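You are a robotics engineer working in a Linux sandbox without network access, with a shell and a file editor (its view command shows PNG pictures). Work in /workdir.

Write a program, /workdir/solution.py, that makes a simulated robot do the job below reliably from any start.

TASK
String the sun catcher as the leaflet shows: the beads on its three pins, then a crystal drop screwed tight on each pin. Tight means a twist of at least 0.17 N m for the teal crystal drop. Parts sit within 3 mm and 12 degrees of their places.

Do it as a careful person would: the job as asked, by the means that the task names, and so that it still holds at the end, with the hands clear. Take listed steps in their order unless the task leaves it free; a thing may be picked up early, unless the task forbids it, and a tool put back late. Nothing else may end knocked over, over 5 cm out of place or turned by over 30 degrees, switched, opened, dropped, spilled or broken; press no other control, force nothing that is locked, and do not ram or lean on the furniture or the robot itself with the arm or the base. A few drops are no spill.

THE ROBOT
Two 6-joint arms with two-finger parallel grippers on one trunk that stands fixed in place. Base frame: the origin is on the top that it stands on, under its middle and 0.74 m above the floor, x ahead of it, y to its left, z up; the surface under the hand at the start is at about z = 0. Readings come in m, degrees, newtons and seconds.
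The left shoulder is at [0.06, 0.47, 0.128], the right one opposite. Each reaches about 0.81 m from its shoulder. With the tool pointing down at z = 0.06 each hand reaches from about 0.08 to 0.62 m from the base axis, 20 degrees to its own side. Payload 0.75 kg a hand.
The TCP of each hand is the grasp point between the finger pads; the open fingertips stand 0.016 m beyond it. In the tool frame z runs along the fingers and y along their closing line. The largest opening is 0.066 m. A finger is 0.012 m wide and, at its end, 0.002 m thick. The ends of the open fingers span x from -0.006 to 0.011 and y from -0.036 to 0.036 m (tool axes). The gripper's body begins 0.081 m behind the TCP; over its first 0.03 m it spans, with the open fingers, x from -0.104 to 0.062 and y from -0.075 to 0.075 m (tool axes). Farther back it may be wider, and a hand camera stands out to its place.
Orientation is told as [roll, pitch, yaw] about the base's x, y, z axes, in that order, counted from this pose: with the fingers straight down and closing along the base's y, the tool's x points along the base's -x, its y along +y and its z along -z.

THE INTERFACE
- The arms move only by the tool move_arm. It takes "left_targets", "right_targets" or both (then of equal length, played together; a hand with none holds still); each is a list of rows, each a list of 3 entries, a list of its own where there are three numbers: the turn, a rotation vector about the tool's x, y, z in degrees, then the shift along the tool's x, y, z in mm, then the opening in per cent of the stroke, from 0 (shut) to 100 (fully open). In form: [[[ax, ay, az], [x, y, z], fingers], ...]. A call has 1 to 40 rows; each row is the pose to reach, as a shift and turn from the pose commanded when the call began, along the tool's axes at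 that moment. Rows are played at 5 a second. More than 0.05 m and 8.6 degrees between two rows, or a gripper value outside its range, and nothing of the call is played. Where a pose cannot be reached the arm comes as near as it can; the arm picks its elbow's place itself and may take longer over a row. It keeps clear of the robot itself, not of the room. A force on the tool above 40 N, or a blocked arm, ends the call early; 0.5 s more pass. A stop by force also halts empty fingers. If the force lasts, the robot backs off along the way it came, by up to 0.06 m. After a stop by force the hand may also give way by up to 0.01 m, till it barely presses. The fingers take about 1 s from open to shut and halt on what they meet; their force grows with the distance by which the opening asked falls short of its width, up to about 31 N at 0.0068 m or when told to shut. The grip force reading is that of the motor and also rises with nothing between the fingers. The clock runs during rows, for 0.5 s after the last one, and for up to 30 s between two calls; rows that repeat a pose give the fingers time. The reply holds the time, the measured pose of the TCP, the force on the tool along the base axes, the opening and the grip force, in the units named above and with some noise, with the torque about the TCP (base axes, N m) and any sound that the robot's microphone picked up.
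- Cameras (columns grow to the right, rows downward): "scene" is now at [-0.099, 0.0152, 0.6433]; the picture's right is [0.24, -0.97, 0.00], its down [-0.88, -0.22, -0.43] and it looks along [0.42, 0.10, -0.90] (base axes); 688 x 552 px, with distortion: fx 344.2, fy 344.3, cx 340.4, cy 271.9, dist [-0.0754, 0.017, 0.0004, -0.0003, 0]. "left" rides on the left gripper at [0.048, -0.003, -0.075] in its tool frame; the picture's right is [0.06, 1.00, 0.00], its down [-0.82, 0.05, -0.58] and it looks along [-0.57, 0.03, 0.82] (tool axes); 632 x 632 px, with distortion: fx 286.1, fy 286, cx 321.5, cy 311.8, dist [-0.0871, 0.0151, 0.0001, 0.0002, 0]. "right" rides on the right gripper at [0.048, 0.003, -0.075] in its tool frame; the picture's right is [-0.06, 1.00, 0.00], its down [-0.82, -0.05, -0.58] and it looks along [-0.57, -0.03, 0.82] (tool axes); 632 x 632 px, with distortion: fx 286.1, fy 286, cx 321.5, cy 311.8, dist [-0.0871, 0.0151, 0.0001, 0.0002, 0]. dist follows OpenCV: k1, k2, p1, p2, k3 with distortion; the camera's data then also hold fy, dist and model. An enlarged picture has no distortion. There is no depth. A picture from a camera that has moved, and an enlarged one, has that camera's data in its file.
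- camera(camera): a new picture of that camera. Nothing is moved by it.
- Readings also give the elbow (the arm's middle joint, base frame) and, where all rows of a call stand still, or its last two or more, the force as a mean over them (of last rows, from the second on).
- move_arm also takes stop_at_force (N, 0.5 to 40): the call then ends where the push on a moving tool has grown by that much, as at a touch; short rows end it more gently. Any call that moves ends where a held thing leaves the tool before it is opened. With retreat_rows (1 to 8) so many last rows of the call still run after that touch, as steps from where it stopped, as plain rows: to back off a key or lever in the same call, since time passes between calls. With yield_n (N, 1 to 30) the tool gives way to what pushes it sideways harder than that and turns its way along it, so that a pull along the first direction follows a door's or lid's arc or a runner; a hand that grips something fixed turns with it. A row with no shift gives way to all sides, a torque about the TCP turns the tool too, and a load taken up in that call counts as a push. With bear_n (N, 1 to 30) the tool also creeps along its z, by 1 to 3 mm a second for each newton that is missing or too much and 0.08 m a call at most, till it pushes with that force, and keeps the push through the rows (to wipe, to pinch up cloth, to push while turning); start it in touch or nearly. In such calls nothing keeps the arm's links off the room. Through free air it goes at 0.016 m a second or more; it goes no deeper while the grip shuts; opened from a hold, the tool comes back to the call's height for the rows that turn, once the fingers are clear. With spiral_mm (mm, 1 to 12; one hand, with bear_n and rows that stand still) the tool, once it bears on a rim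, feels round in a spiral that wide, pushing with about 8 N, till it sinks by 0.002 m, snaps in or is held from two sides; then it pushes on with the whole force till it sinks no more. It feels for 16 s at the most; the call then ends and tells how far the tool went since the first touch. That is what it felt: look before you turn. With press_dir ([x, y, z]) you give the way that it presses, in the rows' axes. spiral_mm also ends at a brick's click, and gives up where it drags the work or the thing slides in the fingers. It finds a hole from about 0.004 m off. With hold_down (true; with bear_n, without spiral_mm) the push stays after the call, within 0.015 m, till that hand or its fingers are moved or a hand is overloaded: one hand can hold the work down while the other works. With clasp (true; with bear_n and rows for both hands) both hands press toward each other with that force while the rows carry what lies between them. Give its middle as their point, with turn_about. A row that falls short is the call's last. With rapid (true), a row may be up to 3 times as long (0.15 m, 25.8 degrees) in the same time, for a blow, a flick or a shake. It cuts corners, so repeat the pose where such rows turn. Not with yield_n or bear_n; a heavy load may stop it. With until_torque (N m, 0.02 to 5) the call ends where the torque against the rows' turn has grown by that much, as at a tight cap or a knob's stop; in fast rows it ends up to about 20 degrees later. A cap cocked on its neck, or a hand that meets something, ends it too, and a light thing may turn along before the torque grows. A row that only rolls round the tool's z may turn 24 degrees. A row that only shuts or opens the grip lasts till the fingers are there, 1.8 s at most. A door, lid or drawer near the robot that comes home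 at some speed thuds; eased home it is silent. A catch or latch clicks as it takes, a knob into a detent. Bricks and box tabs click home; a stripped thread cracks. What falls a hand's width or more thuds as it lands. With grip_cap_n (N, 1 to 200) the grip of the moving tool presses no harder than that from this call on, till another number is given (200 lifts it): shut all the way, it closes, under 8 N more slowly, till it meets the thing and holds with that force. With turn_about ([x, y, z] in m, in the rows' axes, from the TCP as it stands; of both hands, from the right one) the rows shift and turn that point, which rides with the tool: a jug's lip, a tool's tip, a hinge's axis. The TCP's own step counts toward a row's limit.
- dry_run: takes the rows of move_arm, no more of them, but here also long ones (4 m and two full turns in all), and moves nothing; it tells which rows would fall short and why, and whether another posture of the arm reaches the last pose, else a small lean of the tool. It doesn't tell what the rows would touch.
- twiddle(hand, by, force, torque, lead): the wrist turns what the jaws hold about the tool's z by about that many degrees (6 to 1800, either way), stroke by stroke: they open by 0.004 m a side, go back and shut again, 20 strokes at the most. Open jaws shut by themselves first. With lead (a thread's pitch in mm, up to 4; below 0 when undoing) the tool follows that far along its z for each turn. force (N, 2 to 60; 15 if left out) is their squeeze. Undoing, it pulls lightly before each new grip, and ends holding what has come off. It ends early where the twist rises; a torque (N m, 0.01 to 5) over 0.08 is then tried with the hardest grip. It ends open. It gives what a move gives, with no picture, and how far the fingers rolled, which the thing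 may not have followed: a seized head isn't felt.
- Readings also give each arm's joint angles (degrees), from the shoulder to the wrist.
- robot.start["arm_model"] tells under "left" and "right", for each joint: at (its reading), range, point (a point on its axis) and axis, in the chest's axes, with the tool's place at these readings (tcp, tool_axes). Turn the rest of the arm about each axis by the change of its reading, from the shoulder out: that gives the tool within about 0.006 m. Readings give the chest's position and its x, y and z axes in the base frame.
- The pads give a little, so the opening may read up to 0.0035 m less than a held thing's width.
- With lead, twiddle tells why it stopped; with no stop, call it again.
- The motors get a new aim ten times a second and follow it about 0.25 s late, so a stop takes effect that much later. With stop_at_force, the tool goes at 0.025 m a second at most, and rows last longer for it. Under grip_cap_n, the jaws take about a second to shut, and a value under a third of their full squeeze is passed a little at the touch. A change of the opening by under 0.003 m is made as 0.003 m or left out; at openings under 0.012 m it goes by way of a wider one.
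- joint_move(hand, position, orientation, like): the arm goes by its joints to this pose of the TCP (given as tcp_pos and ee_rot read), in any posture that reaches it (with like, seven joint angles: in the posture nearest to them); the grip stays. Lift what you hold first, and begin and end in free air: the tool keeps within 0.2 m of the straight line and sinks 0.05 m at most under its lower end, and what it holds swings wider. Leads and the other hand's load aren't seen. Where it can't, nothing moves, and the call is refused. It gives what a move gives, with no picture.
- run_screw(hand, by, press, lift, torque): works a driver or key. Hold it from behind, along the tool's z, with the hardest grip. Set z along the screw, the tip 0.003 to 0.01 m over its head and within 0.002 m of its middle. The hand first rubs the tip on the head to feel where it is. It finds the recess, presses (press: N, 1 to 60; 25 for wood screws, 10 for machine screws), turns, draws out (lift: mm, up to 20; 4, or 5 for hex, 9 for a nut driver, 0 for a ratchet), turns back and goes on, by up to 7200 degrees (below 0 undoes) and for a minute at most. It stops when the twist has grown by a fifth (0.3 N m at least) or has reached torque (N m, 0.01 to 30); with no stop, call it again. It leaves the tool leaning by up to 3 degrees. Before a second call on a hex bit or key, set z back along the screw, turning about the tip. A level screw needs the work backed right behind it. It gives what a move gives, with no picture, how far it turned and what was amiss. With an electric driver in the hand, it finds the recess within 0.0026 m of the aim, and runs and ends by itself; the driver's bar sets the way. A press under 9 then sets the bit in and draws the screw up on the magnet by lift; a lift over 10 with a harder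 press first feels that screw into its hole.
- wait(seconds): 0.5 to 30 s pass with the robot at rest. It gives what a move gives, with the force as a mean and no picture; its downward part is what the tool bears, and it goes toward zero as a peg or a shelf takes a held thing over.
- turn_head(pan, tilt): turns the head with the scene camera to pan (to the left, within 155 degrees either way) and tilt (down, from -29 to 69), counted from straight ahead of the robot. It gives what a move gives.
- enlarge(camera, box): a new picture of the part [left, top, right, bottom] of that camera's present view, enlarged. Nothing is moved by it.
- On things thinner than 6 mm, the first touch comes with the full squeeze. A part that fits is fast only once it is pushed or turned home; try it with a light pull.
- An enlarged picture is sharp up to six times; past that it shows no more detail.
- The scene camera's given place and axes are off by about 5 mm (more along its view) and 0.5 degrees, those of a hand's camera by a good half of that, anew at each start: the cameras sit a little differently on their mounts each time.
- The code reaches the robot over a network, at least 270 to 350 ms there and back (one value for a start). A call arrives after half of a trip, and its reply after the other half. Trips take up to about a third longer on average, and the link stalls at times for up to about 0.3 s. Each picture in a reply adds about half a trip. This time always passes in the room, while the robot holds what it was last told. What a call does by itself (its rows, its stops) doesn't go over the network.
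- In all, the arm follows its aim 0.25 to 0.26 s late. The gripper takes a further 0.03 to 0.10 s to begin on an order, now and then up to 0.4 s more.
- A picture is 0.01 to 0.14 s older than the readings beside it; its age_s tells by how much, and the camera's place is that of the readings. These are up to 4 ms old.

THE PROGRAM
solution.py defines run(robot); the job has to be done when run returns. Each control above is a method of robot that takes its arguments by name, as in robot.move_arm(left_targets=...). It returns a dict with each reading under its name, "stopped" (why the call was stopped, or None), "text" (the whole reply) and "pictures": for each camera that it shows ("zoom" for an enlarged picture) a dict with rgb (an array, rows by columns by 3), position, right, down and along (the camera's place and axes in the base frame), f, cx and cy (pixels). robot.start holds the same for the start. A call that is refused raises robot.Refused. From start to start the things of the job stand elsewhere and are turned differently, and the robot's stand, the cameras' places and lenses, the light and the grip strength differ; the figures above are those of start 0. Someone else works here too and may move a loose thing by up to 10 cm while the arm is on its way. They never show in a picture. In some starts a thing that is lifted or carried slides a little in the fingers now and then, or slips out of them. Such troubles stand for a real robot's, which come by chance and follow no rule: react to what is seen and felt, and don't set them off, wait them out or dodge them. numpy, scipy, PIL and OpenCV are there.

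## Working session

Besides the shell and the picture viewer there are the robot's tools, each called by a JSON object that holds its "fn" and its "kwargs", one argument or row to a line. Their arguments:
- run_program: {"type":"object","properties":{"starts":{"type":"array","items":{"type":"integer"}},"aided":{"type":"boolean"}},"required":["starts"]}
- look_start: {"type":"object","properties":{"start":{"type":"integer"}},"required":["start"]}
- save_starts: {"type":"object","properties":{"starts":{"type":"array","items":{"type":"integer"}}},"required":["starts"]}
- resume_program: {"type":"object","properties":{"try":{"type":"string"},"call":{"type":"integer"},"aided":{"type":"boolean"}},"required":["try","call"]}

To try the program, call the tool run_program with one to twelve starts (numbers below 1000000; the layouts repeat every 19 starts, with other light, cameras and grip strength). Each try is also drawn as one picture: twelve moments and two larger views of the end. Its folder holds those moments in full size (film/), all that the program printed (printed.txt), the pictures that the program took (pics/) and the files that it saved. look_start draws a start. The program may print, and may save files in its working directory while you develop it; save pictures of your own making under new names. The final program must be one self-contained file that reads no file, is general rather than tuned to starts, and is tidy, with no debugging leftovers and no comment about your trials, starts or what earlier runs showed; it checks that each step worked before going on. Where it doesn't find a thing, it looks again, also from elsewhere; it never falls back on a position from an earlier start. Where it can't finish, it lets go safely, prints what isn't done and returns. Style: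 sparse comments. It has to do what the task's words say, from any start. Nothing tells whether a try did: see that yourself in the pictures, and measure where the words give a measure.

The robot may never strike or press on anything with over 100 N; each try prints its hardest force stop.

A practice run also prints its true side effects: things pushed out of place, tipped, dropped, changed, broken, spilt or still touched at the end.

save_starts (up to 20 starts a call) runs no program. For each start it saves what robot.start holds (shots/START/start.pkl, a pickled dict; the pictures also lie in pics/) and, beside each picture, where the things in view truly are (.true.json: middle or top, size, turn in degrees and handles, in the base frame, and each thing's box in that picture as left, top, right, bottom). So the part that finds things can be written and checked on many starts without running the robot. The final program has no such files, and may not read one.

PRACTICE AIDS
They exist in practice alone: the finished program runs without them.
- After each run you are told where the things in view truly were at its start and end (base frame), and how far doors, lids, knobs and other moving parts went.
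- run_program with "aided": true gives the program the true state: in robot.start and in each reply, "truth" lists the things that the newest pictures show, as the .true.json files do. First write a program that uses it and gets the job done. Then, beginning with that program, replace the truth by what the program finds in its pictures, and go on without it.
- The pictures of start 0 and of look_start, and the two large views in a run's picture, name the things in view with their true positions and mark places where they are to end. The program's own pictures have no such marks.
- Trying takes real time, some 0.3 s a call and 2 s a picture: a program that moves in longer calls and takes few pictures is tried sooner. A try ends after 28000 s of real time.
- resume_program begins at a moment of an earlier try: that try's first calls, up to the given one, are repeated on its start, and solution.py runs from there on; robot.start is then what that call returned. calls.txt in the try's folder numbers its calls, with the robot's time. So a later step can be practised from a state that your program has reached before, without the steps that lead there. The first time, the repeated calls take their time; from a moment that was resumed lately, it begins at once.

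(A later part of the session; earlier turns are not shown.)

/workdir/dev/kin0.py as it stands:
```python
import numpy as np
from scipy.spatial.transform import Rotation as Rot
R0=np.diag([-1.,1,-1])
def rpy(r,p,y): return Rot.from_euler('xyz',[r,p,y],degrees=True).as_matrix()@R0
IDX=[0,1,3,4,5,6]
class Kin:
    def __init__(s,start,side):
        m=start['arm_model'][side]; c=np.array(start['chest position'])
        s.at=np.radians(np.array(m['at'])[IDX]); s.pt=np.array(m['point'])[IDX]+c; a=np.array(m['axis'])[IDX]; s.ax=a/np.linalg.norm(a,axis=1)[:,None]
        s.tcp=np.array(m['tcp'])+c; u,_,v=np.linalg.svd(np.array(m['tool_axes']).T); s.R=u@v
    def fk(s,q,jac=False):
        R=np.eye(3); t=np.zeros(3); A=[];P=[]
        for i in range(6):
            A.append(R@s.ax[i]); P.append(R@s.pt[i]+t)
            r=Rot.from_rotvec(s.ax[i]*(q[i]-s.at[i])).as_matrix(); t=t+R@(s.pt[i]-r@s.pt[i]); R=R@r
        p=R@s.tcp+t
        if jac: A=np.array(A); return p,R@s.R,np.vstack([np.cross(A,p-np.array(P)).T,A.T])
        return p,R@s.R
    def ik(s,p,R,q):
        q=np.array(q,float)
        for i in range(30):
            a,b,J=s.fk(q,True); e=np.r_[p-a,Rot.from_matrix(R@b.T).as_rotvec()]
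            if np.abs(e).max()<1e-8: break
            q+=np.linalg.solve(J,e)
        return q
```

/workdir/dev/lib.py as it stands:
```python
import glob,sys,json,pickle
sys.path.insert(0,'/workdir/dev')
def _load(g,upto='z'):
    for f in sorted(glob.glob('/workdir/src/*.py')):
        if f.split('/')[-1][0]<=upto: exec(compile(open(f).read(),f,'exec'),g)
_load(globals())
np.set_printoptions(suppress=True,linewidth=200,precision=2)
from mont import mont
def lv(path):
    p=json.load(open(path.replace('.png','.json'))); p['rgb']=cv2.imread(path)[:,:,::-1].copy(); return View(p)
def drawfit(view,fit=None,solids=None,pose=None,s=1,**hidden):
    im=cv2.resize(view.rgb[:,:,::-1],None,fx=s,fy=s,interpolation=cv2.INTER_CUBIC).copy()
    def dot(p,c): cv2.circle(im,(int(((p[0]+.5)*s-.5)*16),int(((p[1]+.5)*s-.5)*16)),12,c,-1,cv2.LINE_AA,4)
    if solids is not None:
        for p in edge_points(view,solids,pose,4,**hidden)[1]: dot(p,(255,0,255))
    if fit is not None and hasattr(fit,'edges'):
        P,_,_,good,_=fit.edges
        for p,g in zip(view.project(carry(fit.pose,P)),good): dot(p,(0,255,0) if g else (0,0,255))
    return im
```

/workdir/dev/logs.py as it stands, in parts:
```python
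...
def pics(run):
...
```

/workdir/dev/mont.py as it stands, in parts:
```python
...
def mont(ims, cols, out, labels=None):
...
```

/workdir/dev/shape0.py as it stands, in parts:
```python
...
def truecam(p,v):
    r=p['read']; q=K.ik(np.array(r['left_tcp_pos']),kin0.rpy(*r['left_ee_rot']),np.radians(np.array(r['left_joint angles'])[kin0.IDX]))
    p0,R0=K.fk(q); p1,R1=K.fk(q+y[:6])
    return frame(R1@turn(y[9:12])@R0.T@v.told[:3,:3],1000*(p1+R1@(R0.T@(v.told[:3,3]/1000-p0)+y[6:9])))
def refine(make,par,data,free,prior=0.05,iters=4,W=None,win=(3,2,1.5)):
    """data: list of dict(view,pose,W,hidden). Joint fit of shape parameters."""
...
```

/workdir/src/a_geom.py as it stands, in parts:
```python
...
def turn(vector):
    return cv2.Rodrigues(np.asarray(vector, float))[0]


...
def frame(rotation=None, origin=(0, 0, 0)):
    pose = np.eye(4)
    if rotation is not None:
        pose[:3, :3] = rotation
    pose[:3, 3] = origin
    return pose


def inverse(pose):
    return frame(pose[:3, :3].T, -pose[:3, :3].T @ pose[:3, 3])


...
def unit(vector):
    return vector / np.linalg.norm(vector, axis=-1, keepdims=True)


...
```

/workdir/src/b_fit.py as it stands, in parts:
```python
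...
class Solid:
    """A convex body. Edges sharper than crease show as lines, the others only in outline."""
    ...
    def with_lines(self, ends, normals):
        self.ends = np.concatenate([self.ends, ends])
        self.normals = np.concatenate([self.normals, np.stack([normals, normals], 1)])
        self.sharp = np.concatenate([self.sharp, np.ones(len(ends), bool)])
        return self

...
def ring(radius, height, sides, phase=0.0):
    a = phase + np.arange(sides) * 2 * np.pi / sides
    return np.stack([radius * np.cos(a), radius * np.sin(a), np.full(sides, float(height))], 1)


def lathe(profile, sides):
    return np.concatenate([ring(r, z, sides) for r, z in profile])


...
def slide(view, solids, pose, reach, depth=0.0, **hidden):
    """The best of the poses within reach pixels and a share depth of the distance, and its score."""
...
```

View /workdir/view/a.png

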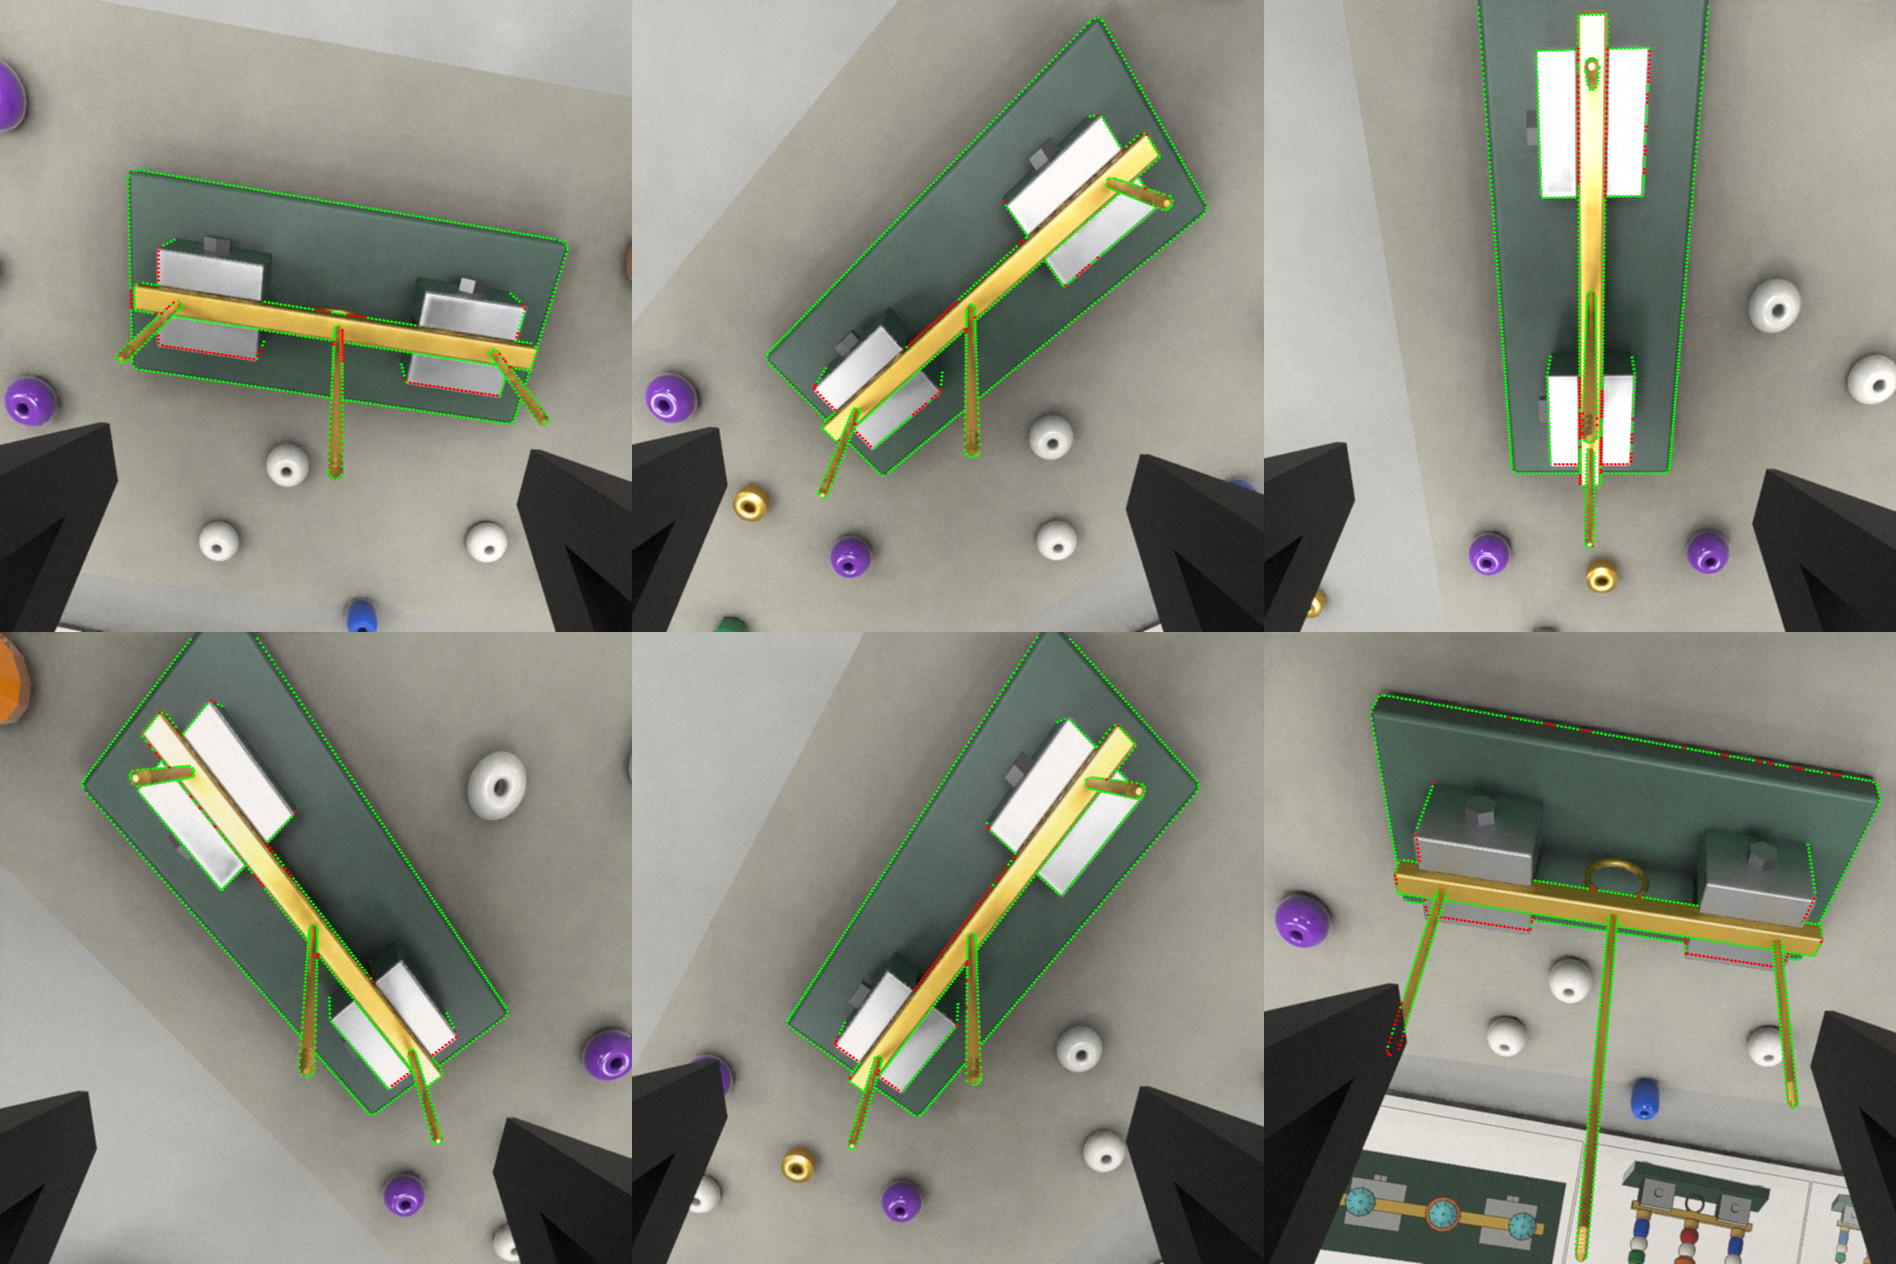

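```bash
cd /workdir; cat > dev/beads0.py <<'E'
from shape0 import *
def mouth(sol,r,h,sides,full):
    extra=[]
    for s in (1,-1):
        a=ring(r,s*h,sides); ends=np.stack([a,np.roll(a,-1,0)],1); n=np.tile([0,0,s*1.0],(sides,1))
        if not full: n=unit(unit(ends.mean(1)*[1,1,0])+0.15*n)
        sol.with_lines(ends,n); extra.append(a)
    sol.allp=np.concatenate([sol.points]+extra); return sol
def sym(prof): return [(r,-z) for r,z in prof]+[(r,z) for r,z in prof if z>0]
def facet(n):
    return lambda p:[mouth(Solid(lathe(sym([(p['r'],p['z1']),(p['r2'],p['h'])]),n),0.2),p['m'],p['h'],n,True)]
def ball(p):
    a=np.linspace(0,np.arcsin(p['h']/p['rz']),7); return [mouth(Solid(lathe(sym(list(zip(p['r']*np.cos(a),p['rz']*np.sin(a)))),36)),p['m'],p['h'],24,False)]
def barrel(p):
    t=np.linspace(0,1,6); return [mouth(Solid(lathe(sym(list(zip(p['r']-(p['r']-p['r2'])*t**p['e'],p['h']*t))),36),0.7),p['m'],p['h'],24,False)]
def spacer(p):
    return [mouth(Solid(lathe(sym([(p['r'],p['z1']),(p['r2'],p['h'])]),36),p['cr']),p['m'],p['h'],24,False)]
def drop(p):
    return [Solid(lathe([(p['rc']-0.5,0),(p['rc'],0.5),(p['rc'],p['hc']-0.5),(p['rc']-0.5,p['hc'])],32)-[0,0,18.5]),
            Solid(lathe([(p['r0'],p['hc']),(p['r1'],p['z1']),(p['r2'],p['z2']),(p['r3'],p['z3']),(p['r4'],p['h'])],10)-[0,0,18.5],0.15)]
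M=dict(orange=(facet(12),dict(r=12,z1=4,r2=6.6,h=9.5,m=2.6),['z1','r2','h','m'],(200,227,9.5),12),
 green=(facet(10),dict(r=9,z1=4.5,r2=6,h=7.5,m=2.6),['z1','r2','h','m'],(225,267,7.5),10),
 white=(ball,dict(r=9,rz=9,h=7.5,m=2.6),['rz','h','m'],(331,197,7.5),0),
 red=(ball,dict(r=10,rz=10,h=8.5,m=2.6),['rz','h','m'],(47,119,8.5),0),
 blue=(barrel,dict(r=8.5,r2=6,e=2,h=10,m=2.6),['r2','e','h','m'],(245,445,10),0),
 gold=(spacer,dict(r=8,z1=4,r2=7,h=5,m=2.6,cr=0.6),['z1','r2','h','m'],(134,330,5),0),
 drop=(drop,dict(rc=7.5,hc=9,r0=6.5,r1=10,z1=14.5,r2=10,z2=23,r3=5.5,z3=32,r4=0.6,h=37),['rc','hc','r0','z1','r2','z2','r3','z3','r4','h'],(282,360,9.6),10))
if __name__=='__main__':
  ims=[]
  for k,(make,par,free,X,n) in M.items():
    D=[]
    for p in logs.pics('005_start1'):
        if not(p['zoom'] and p['tag']==k): continue
        v=lv(p['file']); C=truecam(p,v); best=None; sol=make(par)
        for yaw in (np.arange(6)/6*2*np.pi/n if n else [0]):
          for az in ([0] if k!='drop' else np.arange(-12,13,4)*DEG):
            R=turn([0,0,yaw]) if k!='drop' else turn([0,0,az])@turn([0,-np.pi/2,0])@turn([0,0,yaw])
            T=inverse(C)@frame(R,X); T1,s=slide(v,sol,T,40,0.02)
            if best is None or s>best[0]: best=(s,T1,T)
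        ax=best[2][:3,2]; W=np.zeros((6,6)); W[:3,:3]=np.eye(3)/9; W[3:,3:]=(np.eye(3)-np.outer(ax,ax))/(0.01 if k!='drop' else 0.1)**2+np.outer(ax,ax)/(0.3 if n else 0.001)**2
        D.append(dict(view=v,pose=best[1],prior=best[2],W=W,C=C))
    print(k); par=refine(make,par,D,free,prior=5,iters=4,win=(9,6,4)); par=refine(make,par,D,free,prior=1,iters=6)
    for d in D: G=d['C']@d['pose']; print('   ',G[:3,3]-X,np.degrees(G[:3,2]))
    ims+=[cv2.resize(drawfit(d['view'],d['fit'])[60:570,60:570],(380,380),interpolation=cv2.INTER_AREA) for d in (D[0],D[-2])]
  mont(ims,5,'view/a.png')
E
time python3 dev/beads0.py
```

```text
orange
{'r': 12.0, 'z1': 4.51, 'r2': 6.6, 'h': 10.04, 'm': 2.61} sd [0.01 0.01 0.03 0.02] rms 0.49 share [0.99 0.97 0.86 0.82]
{'r': 12.0, 'z1': 4.52, 'r2': 6.58, 'h': 9.99, 'm': 2.6} sd [0.01 0.01 0.03 0.02] rms 0.47 share [0.99 0.96 0.92 0.85]
    [ 1.67 -1.48 -1.13] [ 0.79 -0.25 57.29]
    [ 1.8  -2.36 -0.81] [ 0.88 -0.37 57.29]
    [ 1.36 -1.99 -1.76] [ 0.93 -0.13 57.29]
    [ 2.12 -1.92 -0.49] [ 0.12  0.18 57.3 ]
green
{'r': 9.0, 'z1': 4.47, 'r2': 6.0, 'h': 7.41, 'm': 2.59} sd [0.03 0.01 0.04 0.02] rms 0.67 share [0.41 0.43 0.54 0.5 ]
{'r': 9.0, 'z1': 4.49, 'r2': 6.0, 'h': 7.38, 'm': 2.6} sd [0.03 0.01 0.04 0.02] rms 0.63 share [0.42 0.44 0.51 0.47]
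    [ 1.41 -0.61 -0.09] [ 0.33 -0.56 57.29]
    [ 1.73 -2.03 -0.22] [ 0.96 -0.73 57.28]
    [ 1.18 -0.33 -0.17] [ 0.52 -0.41 57.29]
    [ 1.7  -1.19  1.07] [ 0.08  0.84 57.29]
white
{'r': 9.0, 'rz': 8.98, 'h': 7.08, 'm': 2.57} sd [0.04 0.06 0.01] rms 0.39 share [1.   1.   0.99 1.  ]
{'r': 9.0, 'rz': 8.99, 'h': 6.96, 'm': 2.57} sd [0.04 0.06 0.01] rms 0.38 share [1. 1. 1. 1.]
    [1.2  1.43 3.75] [-0.67 -0.51 57.29]
    [2.85 0.08 3.99] [-0.21 -0.15 57.3 ]
    [0.49 2.58 2.3 ] [ 0.14  0.73 57.29]
    [ 1.22 -0.94  6.26] [-1.03 -1.13 57.28]
red
{'r': 10.0, 'rz': 10.1, 'h': 8.24, 'm': 2.61} sd [0.04 0.06 0.02] rms 0.63 share [0.95 0.88 0.86 0.9 ]
{'r': 10.0, 'rz': 10.16, 'h': 8.23, 'm': 2.59} sd [0.04 0.06 0.01] rms 0.57 share [0.9  0.91 0.88 0.88]
    [2.34 0.71 4.32] [ 0.55 -0.7  57.29]
    [ 3.79 -0.6   4.47] [ 0.04 -0.62 57.29]
    [2.68 2.06 2.26] [ 0.5   0.97 57.29]
    [ 2.16 -1.54  6.17] [ 1.21 -0.03 57.28]
blue
{'r': 8.5, 'r2': 6.07, 'e': 2.36, 'h': 10.59, 'm': 2.68} sd [0.01 0.05 0.06 0.01] rms 0.53 share [0.69 0.69 0.47 0.89]
{'r': 8.5, 'r2': 6.1, 'e': 2.54, 'h': 10.8, 'm': 2.71} sd [0.01 0.05 0.06 0.01] rms 0.49 share [0.74 0.73 0.55 0.88]
    [-1.01 -2.25 -3.27] [ 1.19  0.13 57.28]
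    [-0.03 -2.31 -3.25] [ 1.3  -0.23 57.28]
    [-0.01 -1.39 -4.77] [-0.15 -0.46 57.29]
    [-0.94 -1.83 -3.08] [ 0.35 -1.15 57.28]
gold
{'r': 8.0, 'z1': 3.78, 'r2': 6.97, 'h': 4.82, 'm': 2.58, 'cr': 0.6} sd [0.04 0.01 0.06 0.02] rms 0.44 share [0.98 0.96 0.98]
{'r': 8.0, 'z1': 3.78, 'r2': 6.96, 'h': 4.82, 'm': 2.58, 'cr': 0.6} sd [0.04 0.01 0.05 0.02] rms 0.41 share [0.98 0.96 0.99]
    [ 1.32 -0.73 -0.19] [ 0.44 -0.1  57.29]
    [ 2.13 -1.3  -0.27] [ 0.72 -0.27 57.29]
    [ 1.47 -1.47  0.24] [-0.71  0.56 57.29]
drop
{'rc': 7.69, 'hc': 8.87, 'r0': 6.46, 'r1': 10.0, 'z1': 14.28, 'r2': 10.03, 'z2': 23.19, 'r3': 5.42, 'z3': 32.2, 'r4': 0.79, 'h': 37.26} sd [0.03 0.05 0.05 0.04 0.04 0.06 0.03 0.08 0.05 0.1 ] rms 0.62 share [0.61 0.54 0.45 0.55]
{'rc': 7.85, 'hc': 8.84, 'r0': 6.5, 'r1': 10.0, 'z1': 14.16, 'r2': 9.97, 'z2': 23.25, 'r3': 5.46, 'z3': 32.34, 'r4': 0.81, 'h': 37.45} sd [0.02 0.04 0.04 0.03 0.03 0.05 0.02 0.06 0.04 0.07] rms 0.52 share [0.94 0.73 0.6  0.56]
    [ 1.04 -1.86 -2.52] [-57.29   0.14   0.58]
    [ 1.08 -2.45 -2.28] [-57.28   0.12   1.14]
    [-0.17 -2.21 -1.87] [-57.25   1.34   1.7 ]
    [ 0.33 -1.59  0.17] [-57.23   0.32   2.75]
real	0m10.599s
user	0m14.234s
sys	0m0.100s
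```

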